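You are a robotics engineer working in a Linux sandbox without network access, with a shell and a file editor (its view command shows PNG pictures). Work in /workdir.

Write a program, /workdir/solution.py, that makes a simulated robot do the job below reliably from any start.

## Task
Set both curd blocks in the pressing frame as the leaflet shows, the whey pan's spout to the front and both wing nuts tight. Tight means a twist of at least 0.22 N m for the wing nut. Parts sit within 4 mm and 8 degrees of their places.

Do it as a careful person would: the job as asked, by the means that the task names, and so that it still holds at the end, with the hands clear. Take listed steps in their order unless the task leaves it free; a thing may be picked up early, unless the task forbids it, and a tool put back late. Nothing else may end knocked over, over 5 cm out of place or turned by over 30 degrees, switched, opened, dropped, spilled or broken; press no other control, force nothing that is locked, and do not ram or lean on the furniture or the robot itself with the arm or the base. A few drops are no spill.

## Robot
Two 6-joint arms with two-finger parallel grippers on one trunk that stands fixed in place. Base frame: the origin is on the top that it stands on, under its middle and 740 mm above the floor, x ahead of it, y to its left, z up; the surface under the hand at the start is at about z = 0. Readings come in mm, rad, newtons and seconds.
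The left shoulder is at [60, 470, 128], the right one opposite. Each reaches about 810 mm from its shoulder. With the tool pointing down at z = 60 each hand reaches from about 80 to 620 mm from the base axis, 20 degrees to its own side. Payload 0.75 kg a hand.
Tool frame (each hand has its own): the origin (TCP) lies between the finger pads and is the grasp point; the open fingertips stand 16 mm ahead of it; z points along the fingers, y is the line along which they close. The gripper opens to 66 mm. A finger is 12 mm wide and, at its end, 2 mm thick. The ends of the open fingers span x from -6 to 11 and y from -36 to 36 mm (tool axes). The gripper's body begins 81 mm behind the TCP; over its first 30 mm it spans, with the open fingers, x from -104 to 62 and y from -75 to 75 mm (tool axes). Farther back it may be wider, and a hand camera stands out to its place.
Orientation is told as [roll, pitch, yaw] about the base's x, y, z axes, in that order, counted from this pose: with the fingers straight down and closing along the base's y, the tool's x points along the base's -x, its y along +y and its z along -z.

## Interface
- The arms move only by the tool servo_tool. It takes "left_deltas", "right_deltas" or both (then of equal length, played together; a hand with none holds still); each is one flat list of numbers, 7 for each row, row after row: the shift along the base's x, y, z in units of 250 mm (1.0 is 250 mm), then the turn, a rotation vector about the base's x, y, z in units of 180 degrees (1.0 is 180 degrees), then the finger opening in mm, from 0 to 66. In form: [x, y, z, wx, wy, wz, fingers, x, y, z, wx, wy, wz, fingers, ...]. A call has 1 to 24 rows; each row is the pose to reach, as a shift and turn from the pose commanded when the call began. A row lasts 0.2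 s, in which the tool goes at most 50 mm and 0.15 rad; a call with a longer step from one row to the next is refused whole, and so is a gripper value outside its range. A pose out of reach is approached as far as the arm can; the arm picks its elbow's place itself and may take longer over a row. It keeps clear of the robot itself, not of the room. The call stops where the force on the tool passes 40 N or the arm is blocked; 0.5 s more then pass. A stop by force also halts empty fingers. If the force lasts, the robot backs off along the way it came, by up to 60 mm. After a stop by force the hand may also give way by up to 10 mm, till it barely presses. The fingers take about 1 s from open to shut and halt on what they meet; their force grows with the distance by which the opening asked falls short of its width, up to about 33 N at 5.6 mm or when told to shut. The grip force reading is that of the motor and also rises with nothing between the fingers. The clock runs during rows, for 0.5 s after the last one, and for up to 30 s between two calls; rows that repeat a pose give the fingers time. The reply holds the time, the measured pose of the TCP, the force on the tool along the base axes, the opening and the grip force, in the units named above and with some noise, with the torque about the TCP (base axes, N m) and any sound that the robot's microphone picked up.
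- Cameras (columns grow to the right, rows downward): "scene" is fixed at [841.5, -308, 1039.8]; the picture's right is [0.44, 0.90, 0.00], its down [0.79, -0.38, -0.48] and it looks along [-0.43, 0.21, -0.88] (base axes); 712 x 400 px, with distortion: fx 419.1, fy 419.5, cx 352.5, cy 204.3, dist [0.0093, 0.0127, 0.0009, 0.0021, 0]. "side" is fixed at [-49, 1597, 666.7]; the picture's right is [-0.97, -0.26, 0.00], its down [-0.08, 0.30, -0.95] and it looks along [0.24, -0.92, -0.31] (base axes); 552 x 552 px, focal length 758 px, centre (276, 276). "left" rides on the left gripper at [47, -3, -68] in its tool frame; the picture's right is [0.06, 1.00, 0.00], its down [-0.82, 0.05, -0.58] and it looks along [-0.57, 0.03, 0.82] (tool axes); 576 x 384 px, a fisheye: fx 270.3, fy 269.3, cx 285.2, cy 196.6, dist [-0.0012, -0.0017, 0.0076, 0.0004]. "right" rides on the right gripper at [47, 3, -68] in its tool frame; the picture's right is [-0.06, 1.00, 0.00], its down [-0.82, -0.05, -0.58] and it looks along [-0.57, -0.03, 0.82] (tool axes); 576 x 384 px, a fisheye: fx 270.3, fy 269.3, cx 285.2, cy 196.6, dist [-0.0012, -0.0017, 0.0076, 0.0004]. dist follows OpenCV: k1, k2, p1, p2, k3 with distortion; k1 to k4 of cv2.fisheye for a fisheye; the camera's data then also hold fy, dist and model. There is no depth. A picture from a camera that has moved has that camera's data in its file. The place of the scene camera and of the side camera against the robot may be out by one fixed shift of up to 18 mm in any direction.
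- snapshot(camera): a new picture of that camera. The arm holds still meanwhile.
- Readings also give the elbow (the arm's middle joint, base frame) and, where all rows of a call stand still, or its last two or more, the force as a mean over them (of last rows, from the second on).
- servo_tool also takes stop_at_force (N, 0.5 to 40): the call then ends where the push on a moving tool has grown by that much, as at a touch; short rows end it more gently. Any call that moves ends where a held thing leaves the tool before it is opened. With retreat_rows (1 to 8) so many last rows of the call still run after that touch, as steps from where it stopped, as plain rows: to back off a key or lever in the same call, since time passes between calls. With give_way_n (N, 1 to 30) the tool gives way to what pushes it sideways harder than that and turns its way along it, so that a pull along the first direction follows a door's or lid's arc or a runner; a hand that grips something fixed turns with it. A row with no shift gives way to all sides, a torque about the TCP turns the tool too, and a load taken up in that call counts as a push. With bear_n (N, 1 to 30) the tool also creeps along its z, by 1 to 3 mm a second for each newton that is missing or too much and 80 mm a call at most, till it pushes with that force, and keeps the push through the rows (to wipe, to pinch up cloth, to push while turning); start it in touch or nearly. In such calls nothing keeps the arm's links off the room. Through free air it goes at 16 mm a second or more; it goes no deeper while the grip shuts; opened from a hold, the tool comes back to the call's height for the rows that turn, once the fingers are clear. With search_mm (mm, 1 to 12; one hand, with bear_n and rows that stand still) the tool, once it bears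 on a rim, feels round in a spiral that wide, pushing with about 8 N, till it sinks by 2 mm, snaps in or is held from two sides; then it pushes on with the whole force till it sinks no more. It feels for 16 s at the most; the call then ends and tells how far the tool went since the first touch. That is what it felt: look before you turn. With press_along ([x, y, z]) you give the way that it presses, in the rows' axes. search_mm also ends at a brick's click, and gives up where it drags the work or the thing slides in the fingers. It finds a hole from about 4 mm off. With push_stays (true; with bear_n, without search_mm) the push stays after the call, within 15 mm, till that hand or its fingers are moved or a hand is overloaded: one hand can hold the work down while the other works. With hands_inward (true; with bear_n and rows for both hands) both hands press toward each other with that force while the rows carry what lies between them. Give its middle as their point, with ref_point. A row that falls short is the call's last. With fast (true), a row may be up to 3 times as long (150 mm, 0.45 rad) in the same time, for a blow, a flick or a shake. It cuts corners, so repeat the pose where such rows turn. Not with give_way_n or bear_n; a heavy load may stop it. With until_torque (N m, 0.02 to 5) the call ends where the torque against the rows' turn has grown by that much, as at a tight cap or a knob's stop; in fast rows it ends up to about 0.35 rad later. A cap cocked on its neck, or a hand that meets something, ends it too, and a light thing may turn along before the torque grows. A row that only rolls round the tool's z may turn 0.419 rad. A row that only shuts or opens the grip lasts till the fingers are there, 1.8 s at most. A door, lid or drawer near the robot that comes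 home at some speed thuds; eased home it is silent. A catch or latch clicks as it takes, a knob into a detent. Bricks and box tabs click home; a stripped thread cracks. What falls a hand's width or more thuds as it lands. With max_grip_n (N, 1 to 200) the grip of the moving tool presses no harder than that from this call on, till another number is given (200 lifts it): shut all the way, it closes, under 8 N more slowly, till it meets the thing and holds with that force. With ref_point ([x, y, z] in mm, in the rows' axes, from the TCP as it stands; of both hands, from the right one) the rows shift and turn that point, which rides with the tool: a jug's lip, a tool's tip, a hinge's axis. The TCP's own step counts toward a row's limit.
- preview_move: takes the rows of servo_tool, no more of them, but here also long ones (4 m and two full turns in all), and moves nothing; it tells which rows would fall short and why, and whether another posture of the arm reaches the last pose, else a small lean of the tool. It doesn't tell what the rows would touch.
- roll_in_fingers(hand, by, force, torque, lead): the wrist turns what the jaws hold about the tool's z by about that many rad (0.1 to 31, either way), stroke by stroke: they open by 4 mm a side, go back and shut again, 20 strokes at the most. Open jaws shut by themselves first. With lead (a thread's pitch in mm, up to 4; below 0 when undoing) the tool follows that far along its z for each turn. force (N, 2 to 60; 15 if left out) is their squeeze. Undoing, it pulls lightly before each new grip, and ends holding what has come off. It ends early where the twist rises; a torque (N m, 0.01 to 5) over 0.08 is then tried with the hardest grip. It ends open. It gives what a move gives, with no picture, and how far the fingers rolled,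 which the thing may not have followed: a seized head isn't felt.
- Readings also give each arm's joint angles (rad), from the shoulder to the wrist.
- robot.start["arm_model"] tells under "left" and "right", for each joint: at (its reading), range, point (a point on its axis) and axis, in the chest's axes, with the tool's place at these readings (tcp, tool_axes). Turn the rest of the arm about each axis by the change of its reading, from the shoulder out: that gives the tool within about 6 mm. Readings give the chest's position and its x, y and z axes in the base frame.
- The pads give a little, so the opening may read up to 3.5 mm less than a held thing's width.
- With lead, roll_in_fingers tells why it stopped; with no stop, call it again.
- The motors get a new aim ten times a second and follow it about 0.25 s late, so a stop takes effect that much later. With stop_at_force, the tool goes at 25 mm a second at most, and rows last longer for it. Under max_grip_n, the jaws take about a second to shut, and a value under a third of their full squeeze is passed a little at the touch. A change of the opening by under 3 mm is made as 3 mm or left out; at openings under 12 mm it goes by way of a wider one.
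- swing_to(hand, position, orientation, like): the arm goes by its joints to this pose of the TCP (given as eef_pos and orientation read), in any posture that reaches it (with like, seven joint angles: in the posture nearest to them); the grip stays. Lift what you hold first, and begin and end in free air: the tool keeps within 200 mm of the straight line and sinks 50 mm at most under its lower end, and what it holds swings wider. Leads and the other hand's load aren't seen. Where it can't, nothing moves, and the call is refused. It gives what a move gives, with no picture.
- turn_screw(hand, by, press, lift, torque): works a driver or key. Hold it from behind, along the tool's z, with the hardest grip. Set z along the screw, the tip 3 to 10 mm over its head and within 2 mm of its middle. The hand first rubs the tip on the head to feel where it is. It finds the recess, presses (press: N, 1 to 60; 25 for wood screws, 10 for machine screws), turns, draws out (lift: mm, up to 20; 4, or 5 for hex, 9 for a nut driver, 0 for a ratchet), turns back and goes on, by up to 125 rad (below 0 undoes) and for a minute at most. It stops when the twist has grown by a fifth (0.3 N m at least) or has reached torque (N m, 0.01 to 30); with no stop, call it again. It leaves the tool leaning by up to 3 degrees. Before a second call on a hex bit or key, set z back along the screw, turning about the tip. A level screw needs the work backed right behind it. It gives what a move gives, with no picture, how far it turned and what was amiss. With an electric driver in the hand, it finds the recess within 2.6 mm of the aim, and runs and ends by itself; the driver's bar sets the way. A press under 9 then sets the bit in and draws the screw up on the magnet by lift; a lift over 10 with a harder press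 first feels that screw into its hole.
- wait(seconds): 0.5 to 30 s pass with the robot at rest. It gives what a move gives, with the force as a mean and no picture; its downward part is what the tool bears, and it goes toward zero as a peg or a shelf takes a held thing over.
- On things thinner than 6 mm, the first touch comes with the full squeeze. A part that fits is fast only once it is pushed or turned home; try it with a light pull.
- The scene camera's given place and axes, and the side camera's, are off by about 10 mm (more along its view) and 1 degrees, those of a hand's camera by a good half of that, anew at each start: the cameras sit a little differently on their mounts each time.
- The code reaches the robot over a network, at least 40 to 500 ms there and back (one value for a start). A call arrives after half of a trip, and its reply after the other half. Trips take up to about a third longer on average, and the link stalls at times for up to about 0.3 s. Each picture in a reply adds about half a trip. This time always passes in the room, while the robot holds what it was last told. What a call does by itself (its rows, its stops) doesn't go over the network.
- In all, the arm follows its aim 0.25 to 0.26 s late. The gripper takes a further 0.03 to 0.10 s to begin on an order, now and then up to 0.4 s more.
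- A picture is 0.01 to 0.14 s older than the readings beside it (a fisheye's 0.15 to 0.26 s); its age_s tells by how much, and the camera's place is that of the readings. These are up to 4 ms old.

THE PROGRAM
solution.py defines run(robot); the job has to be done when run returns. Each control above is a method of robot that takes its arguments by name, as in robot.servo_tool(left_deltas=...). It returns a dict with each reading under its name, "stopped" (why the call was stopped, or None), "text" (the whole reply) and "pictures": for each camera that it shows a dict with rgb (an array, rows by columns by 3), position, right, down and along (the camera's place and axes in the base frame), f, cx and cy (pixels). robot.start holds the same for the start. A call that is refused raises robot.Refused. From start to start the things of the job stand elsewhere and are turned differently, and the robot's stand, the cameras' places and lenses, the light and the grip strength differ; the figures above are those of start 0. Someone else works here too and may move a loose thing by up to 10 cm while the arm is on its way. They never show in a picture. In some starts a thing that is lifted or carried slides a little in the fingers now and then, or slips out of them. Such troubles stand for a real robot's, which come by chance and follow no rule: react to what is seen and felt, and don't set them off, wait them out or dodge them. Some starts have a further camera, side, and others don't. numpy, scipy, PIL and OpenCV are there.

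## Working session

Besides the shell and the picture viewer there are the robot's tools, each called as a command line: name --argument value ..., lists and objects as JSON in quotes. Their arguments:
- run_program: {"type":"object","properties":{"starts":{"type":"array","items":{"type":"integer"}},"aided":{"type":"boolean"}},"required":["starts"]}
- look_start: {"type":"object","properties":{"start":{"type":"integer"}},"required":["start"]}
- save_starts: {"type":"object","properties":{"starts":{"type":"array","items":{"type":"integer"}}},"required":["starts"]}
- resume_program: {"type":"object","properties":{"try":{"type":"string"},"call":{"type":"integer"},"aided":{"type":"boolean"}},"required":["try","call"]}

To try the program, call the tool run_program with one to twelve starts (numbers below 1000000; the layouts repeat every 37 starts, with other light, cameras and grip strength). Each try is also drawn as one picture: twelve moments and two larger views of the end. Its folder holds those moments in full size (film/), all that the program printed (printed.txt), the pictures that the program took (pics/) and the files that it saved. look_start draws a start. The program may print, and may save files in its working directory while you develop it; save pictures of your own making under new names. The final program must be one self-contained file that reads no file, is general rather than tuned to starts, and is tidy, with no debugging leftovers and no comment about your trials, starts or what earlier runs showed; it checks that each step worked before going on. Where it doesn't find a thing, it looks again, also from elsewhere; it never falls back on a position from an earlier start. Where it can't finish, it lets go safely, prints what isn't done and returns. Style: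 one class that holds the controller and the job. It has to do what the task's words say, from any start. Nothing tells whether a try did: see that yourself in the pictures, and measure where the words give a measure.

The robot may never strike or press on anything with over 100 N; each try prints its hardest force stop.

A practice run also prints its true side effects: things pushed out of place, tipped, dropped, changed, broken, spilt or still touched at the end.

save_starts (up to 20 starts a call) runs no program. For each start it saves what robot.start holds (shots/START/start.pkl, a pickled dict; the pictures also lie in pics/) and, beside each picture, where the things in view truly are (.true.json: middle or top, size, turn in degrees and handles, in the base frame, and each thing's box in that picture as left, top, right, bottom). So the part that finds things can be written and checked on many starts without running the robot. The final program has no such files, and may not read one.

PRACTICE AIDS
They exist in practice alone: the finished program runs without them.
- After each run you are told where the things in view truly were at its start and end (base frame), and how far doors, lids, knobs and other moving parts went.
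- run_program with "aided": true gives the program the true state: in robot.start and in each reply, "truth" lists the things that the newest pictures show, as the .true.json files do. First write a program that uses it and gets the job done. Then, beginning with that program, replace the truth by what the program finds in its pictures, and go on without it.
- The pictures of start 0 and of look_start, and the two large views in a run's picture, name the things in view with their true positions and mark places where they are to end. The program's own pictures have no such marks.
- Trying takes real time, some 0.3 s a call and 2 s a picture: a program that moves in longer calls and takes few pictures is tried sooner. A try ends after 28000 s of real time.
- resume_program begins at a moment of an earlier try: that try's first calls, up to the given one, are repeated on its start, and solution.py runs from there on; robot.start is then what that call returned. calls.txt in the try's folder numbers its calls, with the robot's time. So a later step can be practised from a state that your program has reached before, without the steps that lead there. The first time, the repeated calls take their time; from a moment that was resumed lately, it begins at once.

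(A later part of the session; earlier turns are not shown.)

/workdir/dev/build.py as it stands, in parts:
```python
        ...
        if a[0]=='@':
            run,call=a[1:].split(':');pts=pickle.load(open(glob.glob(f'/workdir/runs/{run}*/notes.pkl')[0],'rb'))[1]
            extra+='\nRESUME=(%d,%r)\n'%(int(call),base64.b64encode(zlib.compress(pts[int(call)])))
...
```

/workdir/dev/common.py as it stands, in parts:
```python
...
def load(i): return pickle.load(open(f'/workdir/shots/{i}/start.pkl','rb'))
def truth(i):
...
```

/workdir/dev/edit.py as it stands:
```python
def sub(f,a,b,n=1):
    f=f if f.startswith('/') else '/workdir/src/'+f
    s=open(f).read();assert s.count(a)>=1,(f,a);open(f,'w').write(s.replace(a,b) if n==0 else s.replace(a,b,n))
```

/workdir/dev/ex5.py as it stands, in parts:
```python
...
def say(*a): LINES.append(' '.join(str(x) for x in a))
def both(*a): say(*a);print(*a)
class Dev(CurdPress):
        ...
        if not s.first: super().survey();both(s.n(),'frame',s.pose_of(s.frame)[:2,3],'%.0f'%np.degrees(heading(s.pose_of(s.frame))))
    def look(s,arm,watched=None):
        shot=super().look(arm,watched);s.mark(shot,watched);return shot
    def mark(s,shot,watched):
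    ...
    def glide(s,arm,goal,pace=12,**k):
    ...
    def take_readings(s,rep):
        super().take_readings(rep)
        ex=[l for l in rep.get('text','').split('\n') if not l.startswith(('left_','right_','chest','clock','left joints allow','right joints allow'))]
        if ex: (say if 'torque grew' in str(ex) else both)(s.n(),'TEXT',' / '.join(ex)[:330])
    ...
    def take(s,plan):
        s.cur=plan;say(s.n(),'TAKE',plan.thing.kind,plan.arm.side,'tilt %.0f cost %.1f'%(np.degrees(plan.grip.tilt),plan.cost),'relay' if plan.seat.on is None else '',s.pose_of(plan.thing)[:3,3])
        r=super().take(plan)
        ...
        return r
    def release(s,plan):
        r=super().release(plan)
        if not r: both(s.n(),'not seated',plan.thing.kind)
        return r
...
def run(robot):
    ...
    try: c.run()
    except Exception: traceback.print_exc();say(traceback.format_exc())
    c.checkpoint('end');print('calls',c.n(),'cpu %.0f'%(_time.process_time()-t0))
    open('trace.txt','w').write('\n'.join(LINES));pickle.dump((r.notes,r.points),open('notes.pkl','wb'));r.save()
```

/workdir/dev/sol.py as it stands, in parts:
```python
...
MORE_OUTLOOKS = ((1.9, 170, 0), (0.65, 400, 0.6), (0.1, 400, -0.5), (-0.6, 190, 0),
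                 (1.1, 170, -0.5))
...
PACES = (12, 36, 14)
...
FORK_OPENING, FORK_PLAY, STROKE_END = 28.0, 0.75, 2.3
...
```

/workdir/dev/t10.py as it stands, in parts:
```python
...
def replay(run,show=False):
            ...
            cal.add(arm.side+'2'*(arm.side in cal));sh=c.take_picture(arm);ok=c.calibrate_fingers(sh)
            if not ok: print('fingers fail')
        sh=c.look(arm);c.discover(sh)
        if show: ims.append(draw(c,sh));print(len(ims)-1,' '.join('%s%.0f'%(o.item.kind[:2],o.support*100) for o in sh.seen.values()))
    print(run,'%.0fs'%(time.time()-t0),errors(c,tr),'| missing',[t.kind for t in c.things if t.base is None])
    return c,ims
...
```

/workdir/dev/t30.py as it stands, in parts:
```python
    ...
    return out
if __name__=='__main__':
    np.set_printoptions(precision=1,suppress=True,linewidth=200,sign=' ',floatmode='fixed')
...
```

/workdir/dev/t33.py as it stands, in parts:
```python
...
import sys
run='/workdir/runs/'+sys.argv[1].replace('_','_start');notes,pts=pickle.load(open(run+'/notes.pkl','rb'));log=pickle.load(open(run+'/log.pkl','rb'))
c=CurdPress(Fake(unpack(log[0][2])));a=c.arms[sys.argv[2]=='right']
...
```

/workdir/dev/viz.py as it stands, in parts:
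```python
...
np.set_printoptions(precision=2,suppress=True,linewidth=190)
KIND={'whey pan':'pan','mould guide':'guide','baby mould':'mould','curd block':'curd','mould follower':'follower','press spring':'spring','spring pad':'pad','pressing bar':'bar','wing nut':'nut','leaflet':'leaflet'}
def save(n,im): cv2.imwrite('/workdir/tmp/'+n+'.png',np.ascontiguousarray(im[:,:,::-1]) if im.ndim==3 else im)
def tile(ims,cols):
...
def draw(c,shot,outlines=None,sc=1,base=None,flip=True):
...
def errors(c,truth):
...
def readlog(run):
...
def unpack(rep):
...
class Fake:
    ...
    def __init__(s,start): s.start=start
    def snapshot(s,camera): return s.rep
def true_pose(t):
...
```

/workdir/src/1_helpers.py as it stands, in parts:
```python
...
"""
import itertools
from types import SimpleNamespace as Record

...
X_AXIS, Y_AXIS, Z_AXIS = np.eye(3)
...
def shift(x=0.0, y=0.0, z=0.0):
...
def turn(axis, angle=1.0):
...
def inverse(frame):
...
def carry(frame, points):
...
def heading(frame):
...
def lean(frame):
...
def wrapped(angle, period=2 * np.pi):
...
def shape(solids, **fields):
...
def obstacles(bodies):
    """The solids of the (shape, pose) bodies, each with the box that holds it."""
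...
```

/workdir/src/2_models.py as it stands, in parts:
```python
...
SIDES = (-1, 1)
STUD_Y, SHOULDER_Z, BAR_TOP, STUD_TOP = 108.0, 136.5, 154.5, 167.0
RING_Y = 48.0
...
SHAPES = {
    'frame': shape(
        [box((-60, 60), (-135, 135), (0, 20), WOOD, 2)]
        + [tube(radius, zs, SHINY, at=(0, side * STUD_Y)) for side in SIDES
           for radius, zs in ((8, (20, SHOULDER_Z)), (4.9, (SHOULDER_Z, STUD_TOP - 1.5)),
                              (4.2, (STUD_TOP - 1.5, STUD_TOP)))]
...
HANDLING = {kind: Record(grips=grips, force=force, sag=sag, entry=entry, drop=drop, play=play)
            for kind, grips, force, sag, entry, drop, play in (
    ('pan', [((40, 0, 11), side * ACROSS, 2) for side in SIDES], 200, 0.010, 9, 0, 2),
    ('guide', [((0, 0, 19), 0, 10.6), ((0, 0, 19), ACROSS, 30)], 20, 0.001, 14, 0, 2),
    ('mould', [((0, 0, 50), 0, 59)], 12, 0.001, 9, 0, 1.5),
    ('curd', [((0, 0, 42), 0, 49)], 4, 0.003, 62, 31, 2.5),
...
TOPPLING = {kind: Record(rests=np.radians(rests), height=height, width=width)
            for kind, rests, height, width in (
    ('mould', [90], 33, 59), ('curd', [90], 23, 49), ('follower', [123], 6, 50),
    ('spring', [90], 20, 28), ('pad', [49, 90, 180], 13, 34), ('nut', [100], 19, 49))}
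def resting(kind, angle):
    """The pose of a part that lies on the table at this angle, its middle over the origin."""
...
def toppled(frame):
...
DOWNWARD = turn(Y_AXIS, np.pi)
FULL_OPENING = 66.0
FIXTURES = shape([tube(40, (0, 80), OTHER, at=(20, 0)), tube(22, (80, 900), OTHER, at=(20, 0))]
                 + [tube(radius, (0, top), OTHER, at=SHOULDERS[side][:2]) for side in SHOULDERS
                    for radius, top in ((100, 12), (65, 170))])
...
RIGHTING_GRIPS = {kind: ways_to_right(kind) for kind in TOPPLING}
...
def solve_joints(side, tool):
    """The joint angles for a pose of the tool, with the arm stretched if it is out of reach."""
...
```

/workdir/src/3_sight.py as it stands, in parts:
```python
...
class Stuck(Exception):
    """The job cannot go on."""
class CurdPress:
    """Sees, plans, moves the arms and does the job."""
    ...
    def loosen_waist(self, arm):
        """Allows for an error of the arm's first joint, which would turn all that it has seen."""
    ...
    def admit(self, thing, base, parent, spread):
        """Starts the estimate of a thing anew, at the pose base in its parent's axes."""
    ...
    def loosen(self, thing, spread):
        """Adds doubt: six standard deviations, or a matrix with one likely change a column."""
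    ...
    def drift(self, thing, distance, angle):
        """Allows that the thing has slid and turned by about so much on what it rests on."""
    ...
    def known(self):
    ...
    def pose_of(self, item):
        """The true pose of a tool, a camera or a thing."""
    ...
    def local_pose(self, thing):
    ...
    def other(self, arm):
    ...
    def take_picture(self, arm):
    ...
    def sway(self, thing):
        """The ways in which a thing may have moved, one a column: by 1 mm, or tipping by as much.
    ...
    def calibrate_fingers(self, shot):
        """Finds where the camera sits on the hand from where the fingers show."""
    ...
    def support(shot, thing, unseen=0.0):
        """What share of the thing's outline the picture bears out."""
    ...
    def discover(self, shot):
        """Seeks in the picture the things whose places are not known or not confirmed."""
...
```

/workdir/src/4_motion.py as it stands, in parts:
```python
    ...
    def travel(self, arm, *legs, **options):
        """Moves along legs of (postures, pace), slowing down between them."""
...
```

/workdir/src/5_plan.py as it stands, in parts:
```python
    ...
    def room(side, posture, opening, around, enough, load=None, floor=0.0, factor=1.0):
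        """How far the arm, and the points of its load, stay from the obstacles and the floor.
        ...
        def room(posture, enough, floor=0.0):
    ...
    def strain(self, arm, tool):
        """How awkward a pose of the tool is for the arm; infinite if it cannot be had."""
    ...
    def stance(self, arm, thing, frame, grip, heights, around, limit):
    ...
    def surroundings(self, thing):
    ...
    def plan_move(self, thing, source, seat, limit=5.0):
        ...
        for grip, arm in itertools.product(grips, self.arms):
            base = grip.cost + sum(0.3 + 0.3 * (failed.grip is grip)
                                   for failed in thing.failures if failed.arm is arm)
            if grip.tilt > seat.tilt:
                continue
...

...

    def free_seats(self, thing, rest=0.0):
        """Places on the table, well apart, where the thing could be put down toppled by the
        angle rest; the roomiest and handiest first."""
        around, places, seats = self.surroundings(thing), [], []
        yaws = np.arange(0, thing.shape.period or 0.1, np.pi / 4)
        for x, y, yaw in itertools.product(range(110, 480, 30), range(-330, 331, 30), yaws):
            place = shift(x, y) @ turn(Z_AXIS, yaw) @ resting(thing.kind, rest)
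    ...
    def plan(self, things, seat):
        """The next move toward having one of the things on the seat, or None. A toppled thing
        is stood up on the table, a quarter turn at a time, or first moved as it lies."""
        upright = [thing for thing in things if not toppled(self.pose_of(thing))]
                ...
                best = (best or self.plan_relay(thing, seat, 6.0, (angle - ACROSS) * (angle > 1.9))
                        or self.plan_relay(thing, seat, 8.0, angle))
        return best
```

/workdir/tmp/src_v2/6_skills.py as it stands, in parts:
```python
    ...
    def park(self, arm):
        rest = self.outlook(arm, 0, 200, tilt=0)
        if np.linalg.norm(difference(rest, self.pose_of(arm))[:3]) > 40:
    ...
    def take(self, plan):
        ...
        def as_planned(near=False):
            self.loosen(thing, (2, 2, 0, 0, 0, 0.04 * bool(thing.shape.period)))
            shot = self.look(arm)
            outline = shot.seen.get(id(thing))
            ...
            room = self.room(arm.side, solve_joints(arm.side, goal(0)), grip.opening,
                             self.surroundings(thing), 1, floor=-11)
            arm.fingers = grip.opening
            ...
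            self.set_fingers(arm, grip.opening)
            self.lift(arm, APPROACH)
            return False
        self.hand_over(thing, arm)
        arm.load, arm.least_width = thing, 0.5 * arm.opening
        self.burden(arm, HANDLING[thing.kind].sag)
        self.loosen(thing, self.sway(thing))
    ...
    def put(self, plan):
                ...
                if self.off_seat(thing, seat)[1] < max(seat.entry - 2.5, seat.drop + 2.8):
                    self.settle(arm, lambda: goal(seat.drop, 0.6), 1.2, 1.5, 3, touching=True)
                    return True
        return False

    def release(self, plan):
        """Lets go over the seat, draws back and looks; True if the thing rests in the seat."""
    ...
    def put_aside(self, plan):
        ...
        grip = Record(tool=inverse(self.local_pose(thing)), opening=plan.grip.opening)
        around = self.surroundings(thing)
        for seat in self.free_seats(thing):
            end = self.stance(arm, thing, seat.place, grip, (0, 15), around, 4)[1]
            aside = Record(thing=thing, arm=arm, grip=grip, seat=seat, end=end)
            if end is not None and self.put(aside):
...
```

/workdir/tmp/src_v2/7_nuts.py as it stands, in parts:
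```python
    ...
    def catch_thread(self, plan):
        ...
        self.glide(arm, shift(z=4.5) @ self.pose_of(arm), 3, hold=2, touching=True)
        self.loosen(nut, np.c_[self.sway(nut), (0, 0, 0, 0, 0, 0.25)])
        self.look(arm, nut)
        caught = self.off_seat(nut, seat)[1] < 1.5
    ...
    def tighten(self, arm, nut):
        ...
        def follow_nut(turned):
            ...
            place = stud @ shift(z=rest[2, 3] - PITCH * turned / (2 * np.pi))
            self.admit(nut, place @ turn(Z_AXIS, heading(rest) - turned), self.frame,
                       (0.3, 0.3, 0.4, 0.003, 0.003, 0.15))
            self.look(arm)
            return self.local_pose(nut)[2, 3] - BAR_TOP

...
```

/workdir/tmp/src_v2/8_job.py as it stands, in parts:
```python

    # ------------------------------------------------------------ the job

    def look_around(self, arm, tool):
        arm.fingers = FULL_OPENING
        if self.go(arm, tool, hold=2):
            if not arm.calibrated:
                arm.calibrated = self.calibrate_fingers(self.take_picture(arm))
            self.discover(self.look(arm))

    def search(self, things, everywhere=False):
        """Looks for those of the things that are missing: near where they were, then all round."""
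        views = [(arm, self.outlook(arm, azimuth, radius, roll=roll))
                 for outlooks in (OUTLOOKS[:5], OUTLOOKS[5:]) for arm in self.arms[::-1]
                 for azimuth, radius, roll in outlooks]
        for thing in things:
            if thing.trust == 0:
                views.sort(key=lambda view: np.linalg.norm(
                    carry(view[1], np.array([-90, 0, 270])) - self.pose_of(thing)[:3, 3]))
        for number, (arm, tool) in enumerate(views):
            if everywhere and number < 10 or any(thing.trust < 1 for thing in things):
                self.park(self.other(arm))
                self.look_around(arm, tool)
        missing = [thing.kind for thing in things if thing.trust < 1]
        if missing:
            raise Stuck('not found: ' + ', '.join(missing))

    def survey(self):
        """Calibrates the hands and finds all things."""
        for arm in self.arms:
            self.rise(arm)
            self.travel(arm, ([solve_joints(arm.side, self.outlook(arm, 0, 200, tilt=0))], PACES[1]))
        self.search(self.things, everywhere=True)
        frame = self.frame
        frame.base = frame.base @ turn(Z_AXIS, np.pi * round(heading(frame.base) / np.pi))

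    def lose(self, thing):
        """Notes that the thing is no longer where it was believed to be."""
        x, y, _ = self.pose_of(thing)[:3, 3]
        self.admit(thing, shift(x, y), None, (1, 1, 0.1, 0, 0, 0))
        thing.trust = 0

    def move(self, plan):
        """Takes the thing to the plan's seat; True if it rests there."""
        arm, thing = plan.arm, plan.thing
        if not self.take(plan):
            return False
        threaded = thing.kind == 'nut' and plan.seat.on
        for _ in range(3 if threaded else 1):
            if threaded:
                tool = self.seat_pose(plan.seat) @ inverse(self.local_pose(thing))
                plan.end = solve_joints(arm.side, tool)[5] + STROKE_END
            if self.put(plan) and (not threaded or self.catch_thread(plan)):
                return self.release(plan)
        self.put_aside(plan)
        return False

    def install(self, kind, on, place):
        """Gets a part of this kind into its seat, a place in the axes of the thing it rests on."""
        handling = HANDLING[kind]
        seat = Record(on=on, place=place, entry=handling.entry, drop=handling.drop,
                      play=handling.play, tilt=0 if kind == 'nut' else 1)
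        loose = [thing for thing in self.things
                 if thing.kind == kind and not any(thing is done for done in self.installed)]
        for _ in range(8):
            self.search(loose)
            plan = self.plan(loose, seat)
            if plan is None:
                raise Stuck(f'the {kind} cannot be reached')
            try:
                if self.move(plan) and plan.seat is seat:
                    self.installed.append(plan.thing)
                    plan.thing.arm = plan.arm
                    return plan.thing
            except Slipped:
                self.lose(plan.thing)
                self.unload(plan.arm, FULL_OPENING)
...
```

```bash
cd /workdir/dev; export OPENBLAS_NUM_THREADS=1; python - <<'E'
from edit import sub
sub('5_plan.py',"""            base = grip.cost + sum(0.3 + 0.3 * (failed.grip is grip)
                                   for failed in thing.failures if failed.arm is arm)
""","""            base = grip.cost + min(1.2, sum(0.2 + 0.3 * (failed.grip is grip)
                                            for failed in thing.failures if failed.arm is arm))
""")
f='6_skills.py'
sub(f,"rest = self.outlook(arm, 0, 200, tilt=0)","rest = self.outlook(arm, 0, 200, 0, tilt=0)")
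sub(f,"            self.loosen(thing, (2, 2, 0, 0, 0, 0.04 * bool(thing.shape.period)))\n","            self.drift(thing, 2, 0.04)\n")
sub(f,"self.surroundings(thing), 1, floor=-11)","self.surroundings(thing), 1)")
sub(f,"        arm.load, arm.least_width = thing, 0.5 * arm.opening\n","        arm.load, arm.grip, arm.least_width, thing.fallen = thing, grip, 0.5 * arm.opening, False\n")
sub(f,"""                    self.settle(arm, lambda: goal(seat.drop, 0.6), 1.2, 1.5, 3, touching=True)
""","""                    if seat.drop < inside:
                        self.settle(arm, lambda: goal(seat.drop, 0.6), 1.2, 1.5, 3, touching=True)
""")
s=open('/workdir/src/'+f).read()
a=s.index('    def release(')
s=s[:a]+'''    def lose(self, thing):
        """Notes that the thing is no longer where it was believed to be, and may have toppled."""
        x, y, _ = carry(self.pose_of(thing), thing.shape.middle)
        self.admit(thing, shift(x, y), None, (1, 1, 0.1, 0, 0, 0))
        thing.trust, thing.fallen = 0, thing.kind in TOPPLING

    def release(self, arm, seat):
        """Lets go over the seat, draws back and looks; True if the thing rests in the seat."""
        thing, parent = arm.load, seat.on and self.frame
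        self.unload(arm, arm.grip.opening)
        view = inverse(self.pose_of(parent))
        left, level = view @ self.pose_of(thing), (view @ self.seat_pose(seat))[2, 3]
        yaw = wrapped(heading(left), thing.shape.period) if thing.shape.period else 0
        for height in (APPROACH + 10, 35):
            self.admit(thing, shift(*left[:2, 3], level) @ turn(Z_AXIS, yaw), parent,
                       (0, 0, 0.4, 0.003, 0.003, 0))
            self.drift(thing, 1.5, 0.02)
            self.lift(arm, height)
            shot = self.look(arm, thing, left)
            sideways, upward = self.off_seat(thing, seat)
            if (self.support(shot, thing, 0.45) > (0.25 if seat.on else 0.7)
                    and sideways < seat.play + 2.5 and upward < 4):
                return True
        if not seat.on or self.support(shot, thing) < 0.6:
            self.lose(thing)
            self.discover(self.look(arm))
        return False

    def put_aside(self, arm):
        """Puts the held thing down on a free place on the table."""
        thing = arm.load
        grip = Record(tool=inverse(self.local_pose(thing)), opening=arm.grip.opening)
        around, rest = self.surroundings(thing), lean(self.pose_of(thing))
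        rest *= thing.kind in TOPPLING and lean(grip.tool @ DOWNWARD) > 1.1
        for seat in itertools.islice(self.free_seats(thing, rest), 20):
            end = self.stance(arm, thing, seat.place, grip, (0, 15), around, 5)[1]
            if end is not None and self.put(Record(thing=thing, arm=arm, seat=seat, end=end)):
                self.release(arm, seat)
                return
        raise Stuck(f'there is no place to put the {thing.kind} down')
'''
open('/workdir/src/'+f,'w').write(s)

f='7_nuts.py'
sub(f,"""            self.admit(nut, place @ turn(Z_AXIS, heading(rest) - turned), self.frame,
                       (0.3, 0.3, 0.4, 0.003, 0.003, 0.15))
            self.look(arm)
""","""            for doubt in (0.15, 0.6):
                self.admit(nut, place @ turn(Z_AXIS, heading(rest) - turned), self.frame,
                           (0.3, 0.3, 0.4, 0.003, 0.003, doubt))
                if self.support(self.look(arm), nut) > 0.65:
                    break
""")
sub(f,"""                self.lift(arm, APPROACH)
                return
""","""                self.lift(arm, APPROACH)
                self.tightened.append(nut)
                return
""")
sub(f,"""        self.loosen(nut, np.c_[self.sway(nut), (0, 0, 0, 0, 0, 0.25)])
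""","""        self.loosen(nut, np.c_[self.sway(nut), (0, 0, 0, 0, 0, 0.15)])
""")
open('/workdir/src/8_job.py','w').write('''
    # ------------------------------------------------------------ the job

    def look_around(self, arm, outlook):
        self.park(self.other(arm))
        arm.fingers = FULL_OPENING
        if self.go(arm, self.outlook(arm, *outlook), hold=2):
            if not arm.calibrated:
                arm.calibrated = self.calibrate_fingers(self.take_picture(arm))
            self.discover(self.look(arm))

    def search(self, things):
        """Looks for those of the things that are missing: near where they were, then all round."""
        views = [(arm, outlook) for outlooks in (MORE_OUTLOOKS, OUTLOOKS) for arm in self.arms
                 for outlook in outlooks]
        for thing in things:
            if thing.trust == 0:
                views.sort(key=lambda view: np.linalg.norm(
                    carry(self.outlook(view[0], *view[1]), np.array([-90, 0, 270]))
                    - self.pose_of(thing)[:3, 3]))
        for arm, outlook in views:
            if any(thing.trust < 1 for thing in things):
                self.look_around(arm, outlook)
        missing = [thing.kind for thing in things if thing.trust < 1]
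        if missing:
            raise Stuck('not found: ' + ', '.join(missing))

    def survey(self):
        """Calibrates the hands and finds all things, first with one hand, then with the other."""
        left, right = self.arms
        for arm in self.arms:
            posture = solve_joints(arm.side, self.outlook(arm, *OUTLOOKS[0]))
            self.travel(arm, ([posture], PACES[1]), hold=2)
            arm.calibrated = self.calibrate_fingers(self.take_picture(arm))
        self.doubt[right.offset.start, right.offset.start] = 0
        for outlook in OUTLOOKS:
            self.look_around(right, outlook)
        self.loosen_waist(right)
        for outlook in OUTLOOKS[::-1]:
            self.look_around(left, outlook)
        self.search(self.things)
        frame = self.frame
        frame.base = frame.base @ turn(Z_AXIS, np.pi * round(heading(frame.base) / np.pi))

    def move(self, plan):
        """Takes the thing to the plan's seat; True if it rests there."""
        arm, thing, seat = plan.arm, plan.thing, plan.seat
        threaded = thing.kind == 'nut' and seat.on
        try:
            if not self.take(plan):
                return False
            for _ in range(3 if threaded else 1):
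                if threaded:
                    tool = self.seat_pose(seat) @ inverse(self.local_pose(thing))
                    plan.end = solve_joints(arm.side, tool)[5] + STROKE_END
                if self.put(plan) and (not threaded or self.catch_thread(plan)):
                    return self.release(arm, seat)
            self.put_aside(arm)
        except Slipped:
            if self.off_seat(thing, seat)[0] < seat.play + 3:
                return self.release(arm, seat)
            self.lose(thing)
            self.unload(arm, FULL_OPENING)
            self.lift(arm, APPROACH)
            self.discover(self.look(arm))
        return False

    def install(self, kind, on, place):
        """Gets a part of this kind into its seat, a place in the axes of the thing it rests on."""
        handling = HANDLING[kind]
        seat = Record(on=on, place=place, entry=handling.entry, drop=handling.drop,
                      play=handling.play, tilt=0 if kind == 'nut' else 1)
        loose = [thing for thing in self.things
                 if thing.kind == kind and not any(thing is done for done in self.installed)]
        for _ in range(14):
            self.search(loose)
            plan = self.plan([thing for thing in loose if thing.parent] or loose, seat)
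            if plan is None:
                raise Stuck(f'the {kind} cannot be reached')
            thing, thing.arm = plan.thing, plan.arm
            if not self.move(plan):
                thing.failures.append(plan)
                thing.fallen = thing.fallen or kind in TOPPLING and len(thing.failures) > 1
            elif plan.seat is seat:
                self.installed.append(thing)
                return thing
            else:
                thing.failures = []
        raise Stuck(f'the {kind} does not go into its seat')

    def assemble(self):
        """The leaflet's steps, in its order."""
        pan = self.install('pan', self.frame, shift(z=20))
        guide = self.install('guide', pan, shift(z=4))
        moulds = [self.install('mould', guide, shift(y=y)) for y in (RING_Y, -RING_Y)]
        for mould in moulds:
            self.install('curd', mould, shift(z=4))
        followers = [self.install('follower', mould, shift(z=50)) for mould in moulds]
        springs = [self.install('spring', follower, shift(z=12)) for follower in followers]
        for spring in springs:
            self.install('pad', spring, shift(z=32))
        self.install('bar', self.frame, shift(z=SHOULDER_Z))
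        for side in SIDES:
            nut = self.install('nut', self.frame, shift(0, side * STUD_Y, STUD_TOP - 3))
            self.tighten(nut.arm, nut)

    def stand_back(self, arm):
        """Puts down what the hand still holds, at worst on what is under it, and parks the arm."""
        if arm.load:
            with contextlib.suppress(Stuck, Slipped):
                self.put_aside(arm)
        if arm.load:
            with contextlib.suppress(Slipped):
                drop = shift(z=-self.pose_of(arm.load)[2, 3])
                self.glide(arm, drop @ self.pose_of(arm), 4, stop_at_force=15)
            self.unload(arm, FULL_OPENING)
        self.park(arm)

    def run(self):
        try:
            self.survey()
            self.assemble()
        except (Stuck, self.robot.Refused) as trouble:
            left = [thing.kind for thing in self.things[2:]
                    if not any(thing is done for done in self.installed)]
            print(f'Not done, as {trouble}. Not in place: {", ".join(left) or "nothing"}. '
                  f'Wing nuts not tight: {2 - len(self.tightened)}.')
        for arm in self.arms:
            with contextlib.suppress(self.robot.Refused):
                self.stand_back(arm)
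''')
sub('8_job.py',"            thing, thing.arm = plan.thing, plan.arm\n","            thing = plan.thing\n            thing.arm = plan.arm\n")
sub('1_helpers.py',"import itertools\n","import contextlib\nimport itertools\n")
# dev hooks
f='/workdir/dev/ex5.py';s=open(f).read()
s=s.replace("def both(*a): say(*a);print(*a)","NOTES=[]\ndef both(*a): say(*a)\ndef note(t): NOTES.append(t)")
s=s.replace("""    def look(s,arm,watched=None):
        shot=super().look(arm,watched);""","""    def look(s,arm,watched=None,elsewhere=None):
        shot=super().look(arm,watched,elsewhere);""")
s=s.replace("'left joints allow','right joints allow'))]","'left joints allow','right joints allow','stops so far'))]")
s=s.replace("""    def release(s,plan):
        r=super().release(plan)
        if not r: both(s.n(),'not seated',plan.thing.kind)""","""    def release(s,arm,seat):
        k=arm.load.kind;r=super().release(arm,seat)
        if not r: both(s.n(),'not seated',k)""")
s=s.replace("print('calls',c.n(),'cpu %.0f'%(_time.process_time()-t0))","print('calls',c.n(),'cpu %.0f'%(_time.process_time()-t0),len(c.installed),len(c.tightened))")
s=s.replace("except Exception: traceback.print_exc();say(traceback.format_exc())","except Exception: print(traceback.format_exc()[-400:]);say(traceback.format_exc())")
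s=s.replace("'relay' if plan.seat.on is None else '',","'relay' if plan.seat.on is None else '','lean %.0f to %.0f'%(np.degrees(lean(s.pose_of(plan.thing))),np.degrees(lean(plan.seat.place))),")
open(f,'w').write(s)
E
python build.py; cat > t36.py <<'E'
# survey replay: python t36.py run_start [show list] | python t36.py 019 012
from viz import *
import common,sys,glob
def replay(run,show=False):
    st=int(run.split('start')[1]);log=readlog(run);r=Fake(unpack(log[0][2]));c=CurdPress(r);tr=common.truth(st%37);ims={};t0=time.time();low=[]
    V={'left':[],'right':[]};last=None
    for n,(name,kw,rep) in enumerate(log):
        if name!='snapshot': last=rep
        elif log[n-1][0]!='snapshot' and n<30: V[kw['camera']].append((n,last,rep))
    left,right=c.arms;old=int(run[:3])<22
    def at(arm,v): c.take_readings(v[1]);r.rep=unpack(v[2])
    for arm in c.arms:
        at(arm,V[arm.side][0]);arm.calibrated=c.calibrate_fingers(c.take_picture(arm))
        if not arm.calibrated: print('fingers fail')
    c.doubt[right.offset.start,right.offset.start]=0
    for arm,vs in((right,V['right'][:5] if old else V['right'][1:6]),(left,V['left'][4::-1] if old else V['left'][1:6])):
      if arm is left: c.loosen_waist(right)
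      for v in vs:
        at(arm,v);n=v[0]
        sh=c.look(arm);sup=[o.support for o in sh.seen.values() if o.count>12];txt=' '.join('%s%.0f'%(o.item.kind[:2],o.support*100) for o in sh.seen.values());c.discover(sh)
        if sup: low.append(np.mean(sup))
        if show: ims[n]=draw(c,sh);print(n,arm.side[0],txt,'||',errors(c,tr),'\n     ',np.degrees(c.state[arm.offset]).round(1),c.state[arm.camera.block][:3].round(1))
    E=[]
    for t in c.known():
        m=carry(c.pose_of(t),t.shape.middle);x=[np.array(x['centre']) for x in tr if KIND.get(x['name'])==t.kind]
        if x: E.append((min(np.linalg.norm((m-y)[:2]) for y in x),t.kind))
    tp=[true_pose(t)[1] for t in tr if t['name']=='whey pan']
    print(run,'%.0fs'%(time.time()-t0),'low %.2f'%min(low),'worst',' '.join('%s%.0f'%(k[:3],e) for e,k in sorted(E)[::-1][:3]),'| missing',[t.kind for t in c.things if t.trust<1],'pan %.0f votes %.0f'%(np.degrees(wrapped(heading(c.pose_of(c.pan))-heading(tp[0]))),c.pan.votes) if tp and c.pan.base is not None else '',flush=True)
    return c,ims
if __name__=='__main__':
    if len(sys.argv)>1 and '_' in sys.argv[1]:
        c,ims=replay(sys.argv[1].replace('_','_start'),True)
        if len(sys.argv)>2: save('look',tile([ims[int(k)] for k in sys.argv[2].split(',')],2))
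    else:
        from multiprocessing import Pool
        def f(run): replay(run)
        runs=[x.split('/')[-1] for p in sys.argv[1:] for x in sorted(glob.glob('/workdir/runs/'+p+'*'))]
        with Pool(2) as P: P.map(f,runs,1)
E
python t36.py 019 017 2>&1 | cut -c1-200
```

```text
019_start14 6s low 0.91 worst pad8 fol8 bar7 | missing [] pan -0 votes 17
019_start1 7s low 0.87 worst nut5 pad5 gui5 | missing [] pan 0 votes 21
019_start2 6s low 0.87 worst lea7 bar7 pad7 | missing [] pan 0 votes 41
019_start17 9s low 0.84 worst mou2 bar2 nut2 | missing ['frame'] pan 0 votes 29
019_start3 8s low 0.78 worst mou5 fol5 spr5 | missing [] pan 0 votes 30
019_start31 6s low 0.80 worst mou11 spr10 spr10 | missing [] pan -0 votes 36
019_start5 7s low 0.81 worst mou7 mou6 fol6 | missing [] pan -1 votes 48
019_start4 8s low 0.87 worst bar11 pad9 pad8 | missing [] pan -0 votes 36
019_start7 6s low 0.89 worst mou3 mou3 cur3 | missing [] pan -0 votes 24
019_start6 6s low 0.81 worst fol10 mou9 spr9 | missing [] pan 1 votes 32
019_start9 5s low 0.89 worst lea6 fol5 nut5 | missing [] pan 1 votes 41
019_start8 7s low 0.89 worst pad3 gui2 pad2 | missing [] pan -0 votes 30
multiprocessing.pool.RemoteTraceback: 
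"""
Traceback (most recent call last):
  File "/workdir/dev/t36.py", line 36, in f
    def f(run): replay(run)
                ~~~~~~^^^^^
  File "/workdir/dev/t36.py", line 13, in replay
    at(arm,V[arm.side][0]);arm.calibrated=c.calibrate_fingers(c.take_picture(arm))
           ~~~~~~~~~~~^^^
IndexError: list index out of range
"""

The above exception was the direct cause of the following exception:

Traceback (most recent call last):
  File "/workdir/dev/t36.py", line 38, in <module>
    with Pool(2) as P: P.map(f,runs,1)
                       ~~~~~^^^^^^^^^^
IndexError: list index out of range
```

```bash
cd /workdir/dev; export OPENBLAS_NUM_THREADS=1; cat > t37.py <<'E'
from viz import *
import glob,sys
def load(run,k=0):
    notes,pts=pickle.load(open('/workdir/runs/'+run.replace('_','_start')+'/notes.pkl','rb'))
    c=CurdPress.__new__(CurdPress);c.__dict__.update(pickle.loads(pts[sorted(pts)[k]]));c.robot=None
    for t in c.things: t.shape=SHAPES[t.kind];t.failures=[];t.fallen=False
    return c
if __name__=='__main__':
  rng=np.random.default_rng(0)
  for run in sys.argv[1:]:
    c=load(run);out=[]
    for t in c.things:
        if t.kind in TOPPLING:
            r=rng.choice(TOPPLING[t.kind].rests);old=t.base,c.state[t.block].copy();P=c.pose_of(t)
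            c.state[t.block]=0;t.base=shift(*P[:2,3])@turn(Z_AXIS,rng.uniform(-3,3))@resting(t.kind,r)
            seat=Record(on=c.frame,place=shift(0,48,80),entry=10,drop=0,play=2,tilt=1);t0=time.time();p=c.plan([t],seat)
            if p: src=c.pose_of(t)@turn(Z_AXIS,p.start)@p.grip.tool;dst=p.seat.place@turn(Z_AXIS,p.end)@p.grip.tool
            out.append('%s%.0f:'%(t.kind[:2],np.degrees(r))+('>%.0f c%.1f t%.0f/%.0f %.0fs'%(np.degrees(lean(p.seat.place)),p.cost,180-np.degrees(lean(src)),180-np.degrees(lean(dst)),time.time()-t0) if p else 'NONE %.0fs %s'%(time.time()-t0,P[:2,3].round())))
            t.base,c.state[t.block]=old
    print(run,' | '.join(out),flush=True)
E
python t37.py 019_1 019_3 & python t37.py 019_9 019_4; wait
```

```text
019_9 mo90:>90 c0.4 t0/0 2s | mo90:>0 c0.6 t45/45 1s | cu90:>90 c0.2 t9/9 3s | cu90:>90 c0.3 t9/9 2s | fo123:>33 c3.0 t33/57 1s | fo123:>33 c0.6 t42/48 1s | sp90:>90 c0.1 t0/0 5s | sp90:>0 c2.1 t45/45 2s | pa90:>90 c0.3 t18/18 4s | pa90:>90 c0.9 t18/18 3s | nu100:>100 c0.4 t1/1 3s | nu100:>100 c0.3 t1/1 4s
019_1 mo90:>0 c0.8 t27/63 2s | mo90:>0 c2.2 t27/63 2s | cu90:>90 c0.1 t0/0 4s | cu90:>90 c0.3 t27/27 4s | fo123:>33 c1.6 t42/48 1s | fo123:>123 c0.2 t3/3 2s | sp90:>90 c0.1 t0/0 7s | sp90:>0 c0.7 t36/54 2s | pa90:>90 c0.1 t0/0 7s | pa90:>90 c0.2 t9/9 6s | nu100:>100 c0.4 t1/1 4s | nu100:>100 c0.2 t1/1 4s
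019_4 mo90:>90 c0.4 t27/27 3s | mo90:>0 c0.5 t54/36 1s | cu90:>0 c0.9 t45/45 2s | cu90:>0 c0.7 t45/45 1s | fo123:>33 c0.9 t42/48 0s | fo123:>33 c1.1 t33/57 1s | sp90:>90 c0.1 t0/0 10s | sp90:>90 c0.2 t9/9 4s | pa49:>0 c0.2 t31/18 1s | pa49:>0 c0.1 t40/9 1s | nu100:>100 c0.2 t1/1 3s | nu100:>100 c0.3 t1/1 4s
019_3 mo90:>90 c0.2 t9/9 3s | mo90:>90 c0.2 t9/9 6s | cu90:>0 c1.6 t36/54 2s | cu90:>0 c3.3 t36/54 1s | fo123:>33 c0.7 t51/39 1s | fo123:>33 c3.5 t60/30 1s | sp90:>0 c0.5 t36/54 1s | sp90:>0 c1.5 t54/36 1s | pa49:>0 c0.1 t31/18 1s | pa49:>0 c0.1 t13/36 1s | nu100:>100 c0.2 t1/1 3s | nu100:>100 c0.5 t8/8 4s
```

```bash
cd /workdir/dev; export OPENBLAS_NUM_THREADS=1; python - <<'E'
from edit import sub
f='5_plan.py'
sub(f,'''    def free_seats(self, thing, rest=0.0):
        """Places on the table, well apart, where the thing could be put down toppled by the
        angle rest; the roomiest and handiest first."""
        around, places, seats = self.surroundings(thing), [], []
        yaws = np.arange(0, thing.shape.period or 0.1, np.pi / 4)
''','''    def free_seats(self, thing, rest=0.0):
        """Places on the table, well apart, where the thing could be put down, its top leaning
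        away from the robot by the angle rest; the roomiest and handiest first."""
        around, places, seats = self.surroundings(thing), [], []
        yaws = np.arange(0, not rest and thing.shape.period or 0.1, np.pi / 4)
''')
sub(f,"or self.plan_relay(thing, seat, 8.0, angle))","or self.plan_relay(thing, seat, 8.0, -angle))")
sub(f,"is stood up on the table, a quarter turn at a time, or first moved as it lies.","is stood up on the table, a quarter turn at a time, or first laid top toward the robot.")
f='6_skills.py'
sub(f,"""        around, rest = self.surroundings(thing), lean(self.pose_of(thing))
        rest *= thing.kind in TOPPLING and lean(grip.tool @ DOWNWARD) > 1.1
        for seat in itertools.islice(self.free_seats(thing, rest), 20):
""","""        around = self.surroundings(thing)
        rest = -max(lean(grip.tool @ DOWNWARD) - 1, 0) * (thing.kind in TOPPLING)
        for seat in itertools.islice(self.free_seats(thing, rest), 20):
""")
s=open('t37.py').read()
s=s.replace("            t.base,c.state","""            if p and abs(lean(p.seat.place)-r)<.05:
                t.base=p.seat.place;p=c.plan([t],seat)
                if p: src=c.pose_of(t)@turn(Z_AXIS,p.start)@p.grip.tool;dst=p.seat.place@turn(Z_AXIS,p.end)@p.grip.tool
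                out[-1]+=' THEN >%.0f c%.1f t%.0f/%.0f'%(np.degrees(lean(p.seat.place)),p.cost,180-np.degrees(lean(src)),180-np.degrees(lean(dst))) if p else ' THEN NONE'
            t.base,c.state""")
open('t37.py','w').write(s)
E
python build.py; python t37.py 019_1 & python t37.py 019_9; wait
```

```text
019_9 mo90:>90 c0.5 t0/0 2s THEN >0 c1.4 t27/63 | mo90:>0 c0.6 t45/45 2s | cu90:>90 c0.1 t9/9 3s THEN >90 c0.1 t0/0 | cu90:>90 c0.3 t9/9 2s THEN >90 c0.1 t0/0 | fo123:>33 c3.0 t33/57 1s | fo123:>33 c0.6 t42/48 1s | sp90:>90 c0.1 t0/0 4s THEN >90 c0.2 t0/0 | sp90:>0 c2.1 t45/45 2s | pa90:>90 c0.2 t9/9 3s THEN >0 c0.8 t54/36 | pa90:>90 c0.8 t18/18 3s THEN >0 c0.8 t54/36 | nu100:>100 c0.2 t1/1 3s THEN >100 c0.2 t1/1 | nu100:>100 c0.4 t1/1 4s THEN >100 c0.2 t1/1
019_1 mo90:>0 c0.8 t27/63 2s | mo90:>0 c2.2 t27/63 2s | cu90:>90 c0.1 t0/0 4s THEN >90 c0.1 t0/0 | cu90:>90 c0.2 t27/27 4s THEN >90 c0.2 t0/0 | fo123:>33 c1.6 t42/48 1s | fo123:>123 c0.1 t3/3 2s THEN >33 c2.4 t33/57 | sp90:>90 c0.2 t0/0 7s THEN >90 c0.1 t0/0 | sp90:>0 c0.7 t36/54 2s | pa90:>90 c0.1 t0/0 7s THEN >90 c0.2 t0/0 | pa90:>90 c0.2 t9/9 6s THEN >90 c0.2 t0/0 | nu100:>100 c0.3 t1/1 4s THEN >100 c0.3 t1/1 | nu100:>100 c0.4 t1/1 4s THEN >100 c0.4 t1/1
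```

```bash
cd /workdir/dev; export OPENBLAS_NUM_THREADS=1; cat > t38.py <<'E'
from t37 import *
c=load('019_1')
for kind in('spring','nut'):
  t=[t for t in c.things if t.kind==kind][0];r=TOPPLING[kind].rests[0]
  st=next(c.free_seats(t,-r));print(kind,st.place[:3,3]);around=c.surroundings(t);none=obstacles([(FIXTURES,shift(z=5000))])
  for arm in c.arms:
    for g in RIGHTING_GRIPS[kind][40:80]:
      for a in(0,np.pi):
        tool=st.place@turn(Z_AXIS,a)@g.tool;tl=180-np.degrees(lean(tool))
        if 25<tl<60 and tool[0,2]>0:
            q=solve_joints(arm.side,tool);print(arm.side[0],'a',round(a),'tilt %.0f'%tl,'strain %.1f'%c.strain(arm,shift(z=30)@tool),q.round(1),'gap %.1f floor %.1f'%(c.room(arm.side,q,g.opening,around,14,factor=4),c.room(arm.side,q,g.opening,none,14,factor=4)))
E
python t38.py
```

```text
spring [220.   0.  14.]
l a 3 tilt 27 strain 0.2 [-1.5  0.6  1.5  0.5  1.1  1.4] gap -22.2 floor 14.0
l a 3 tilt 36 strain 0.3 [-1.5  0.6  1.5  0.7  1.1  1.2] gap -31.9 floor 14.0
l a 3 tilt 45 strain 0.3 [-1.6  0.6  1.6  0.9  1.2  1.1] gap -41.0 floor 14.0
l a 3 tilt 54 strain 0.3 [-1.6  0.7  1.6  1.   1.2  1. ] gap -83.1 floor -83.1
l a 0 tilt 54 strain 0.5 [-1.6  0.7  1.6  1.   1.2 -2.2] gap -37.7 floor 9.6
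l a 0 tilt 45 strain 0.4 [-1.6  0.6  1.6  0.9  1.2 -2. ] gap -35.4 floor 14.0
l a 0 tilt 36 strain 0.3 [-1.5  0.6  1.5  0.7  1.1 -1.9] gap -26.1 floor 14.0
l a 0 tilt 27 strain 0.3 [-1.5  0.6  1.5  0.5  1.1 -1.7] gap 4.2 floor 14.0
r a 3 tilt 27 strain 0.2 [ 1.5  0.6  1.5 -0.5  1.1 -1.4] gap -22.2 floor 14.0
r a 3 tilt 36 strain 0.3 [ 1.5  0.6  1.5 -0.7  1.1 -1.2] gap -31.9 floor 14.0
r a 3 tilt 45 strain 0.3 [ 1.6  0.6  1.6 -0.9  1.2 -1.1] gap -41.0 floor 14.0
r a 3 tilt 54 strain 0.3 [ 1.6  0.7  1.6 -1.   1.2 -1. ] gap -83.1 floor -83.1
r a 0 tilt 54 strain 0.5 [ 1.6  0.7  1.6 -1.   1.2  2.2] gap -37.7 floor 9.6
r a 0 tilt 45 strain 0.4 [ 1.6  0.6  1.6 -0.9  1.2  2. ] gap -35.4 floor 14.0
r a 0 tilt 36 strain 0.4 [ 1.5  0.6  1.5 -0.7  1.1  1.9] gap -26.1 floor 14.0
r a 0 tilt 27 strain 0.3 [ 1.5  0.6  1.5 -0.5  1.1  1.7] gap 4.2 floor 14.0
nut [212.31   0.    11.21]
l a 3 tilt 28 strain 0.2 [-1.5  0.6  1.5  0.6  1.1  1.4] gap -26.0 floor 9.1
l a 3 tilt 37 strain 0.3 [-1.6  0.6  1.5  0.7  1.1  1.2] gap -41.2 floor 8.0
l a 3 tilt 46 strain 0.3 [-1.6  0.7  1.6  0.9  1.2  1.1] gap -36.6 floor -19.1
l a 3 tilt 55 strain 0.3 [-1.7  0.7  1.6  1.   1.3  0.9] gap -118.4 floor -118.4
l a 0 tilt 55 strain 0.5 [-1.7  0.7  1.6  1.   1.3 -2.2] gap -34.7 floor -22.1
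l a 0 tilt 46 strain 0.4 [-1.6  0.6  1.6  0.9  1.2 -2.1] gap -35.3 floor 4.1
l a 0 tilt 37 strain 0.3 [-1.6  0.6  1.5  0.7  1.1 -1.9] gap -35.6 floor 5.1
l a 0 tilt 28 strain 0.3 [-1.5  0.6  1.5  0.6  1.1 -1.8] gap -5.7 floor 6.8
r a 3 tilt 28 strain 0.2 [ 1.5  0.6  1.5 -0.6  1.1 -1.4] gap -26.0 floor 9.1
r a 3 tilt 37 strain 0.3 [ 1.6  0.6  1.5 -0.7  1.1 -1.2] gap -41.2 floor 8.0
r a 3 tilt 46 strain 0.3 [ 1.6  0.7  1.6 -0.9  1.2 -1.1] gap -36.6 floor -19.1
r a 3 tilt 55 strain 0.3 [ 1.7  0.7  1.6 -1.   1.3 -0.9] gap -118.4 floor -118.4
r a 0 tilt 55 strain 0.5 [ 1.7  0.7  1.6 -1.   1.3  2.2] gap -34.7 floor -22.1
r a 0 tilt 46 strain 0.4 [ 1.6  0.6  1.6 -0.9  1.2  2.1] gap -35.3 floor 4.1
r a 0 tilt 37 strain 0.4 [ 1.6  0.6  1.5 -0.7  1.1  1.9] gap -35.6 floor 5.1
r a 0 tilt 28 strain 0.3 [ 1.5  0.6  1.5 -0.6  1.1  1.8] gap -5.7 floor 6.8
```

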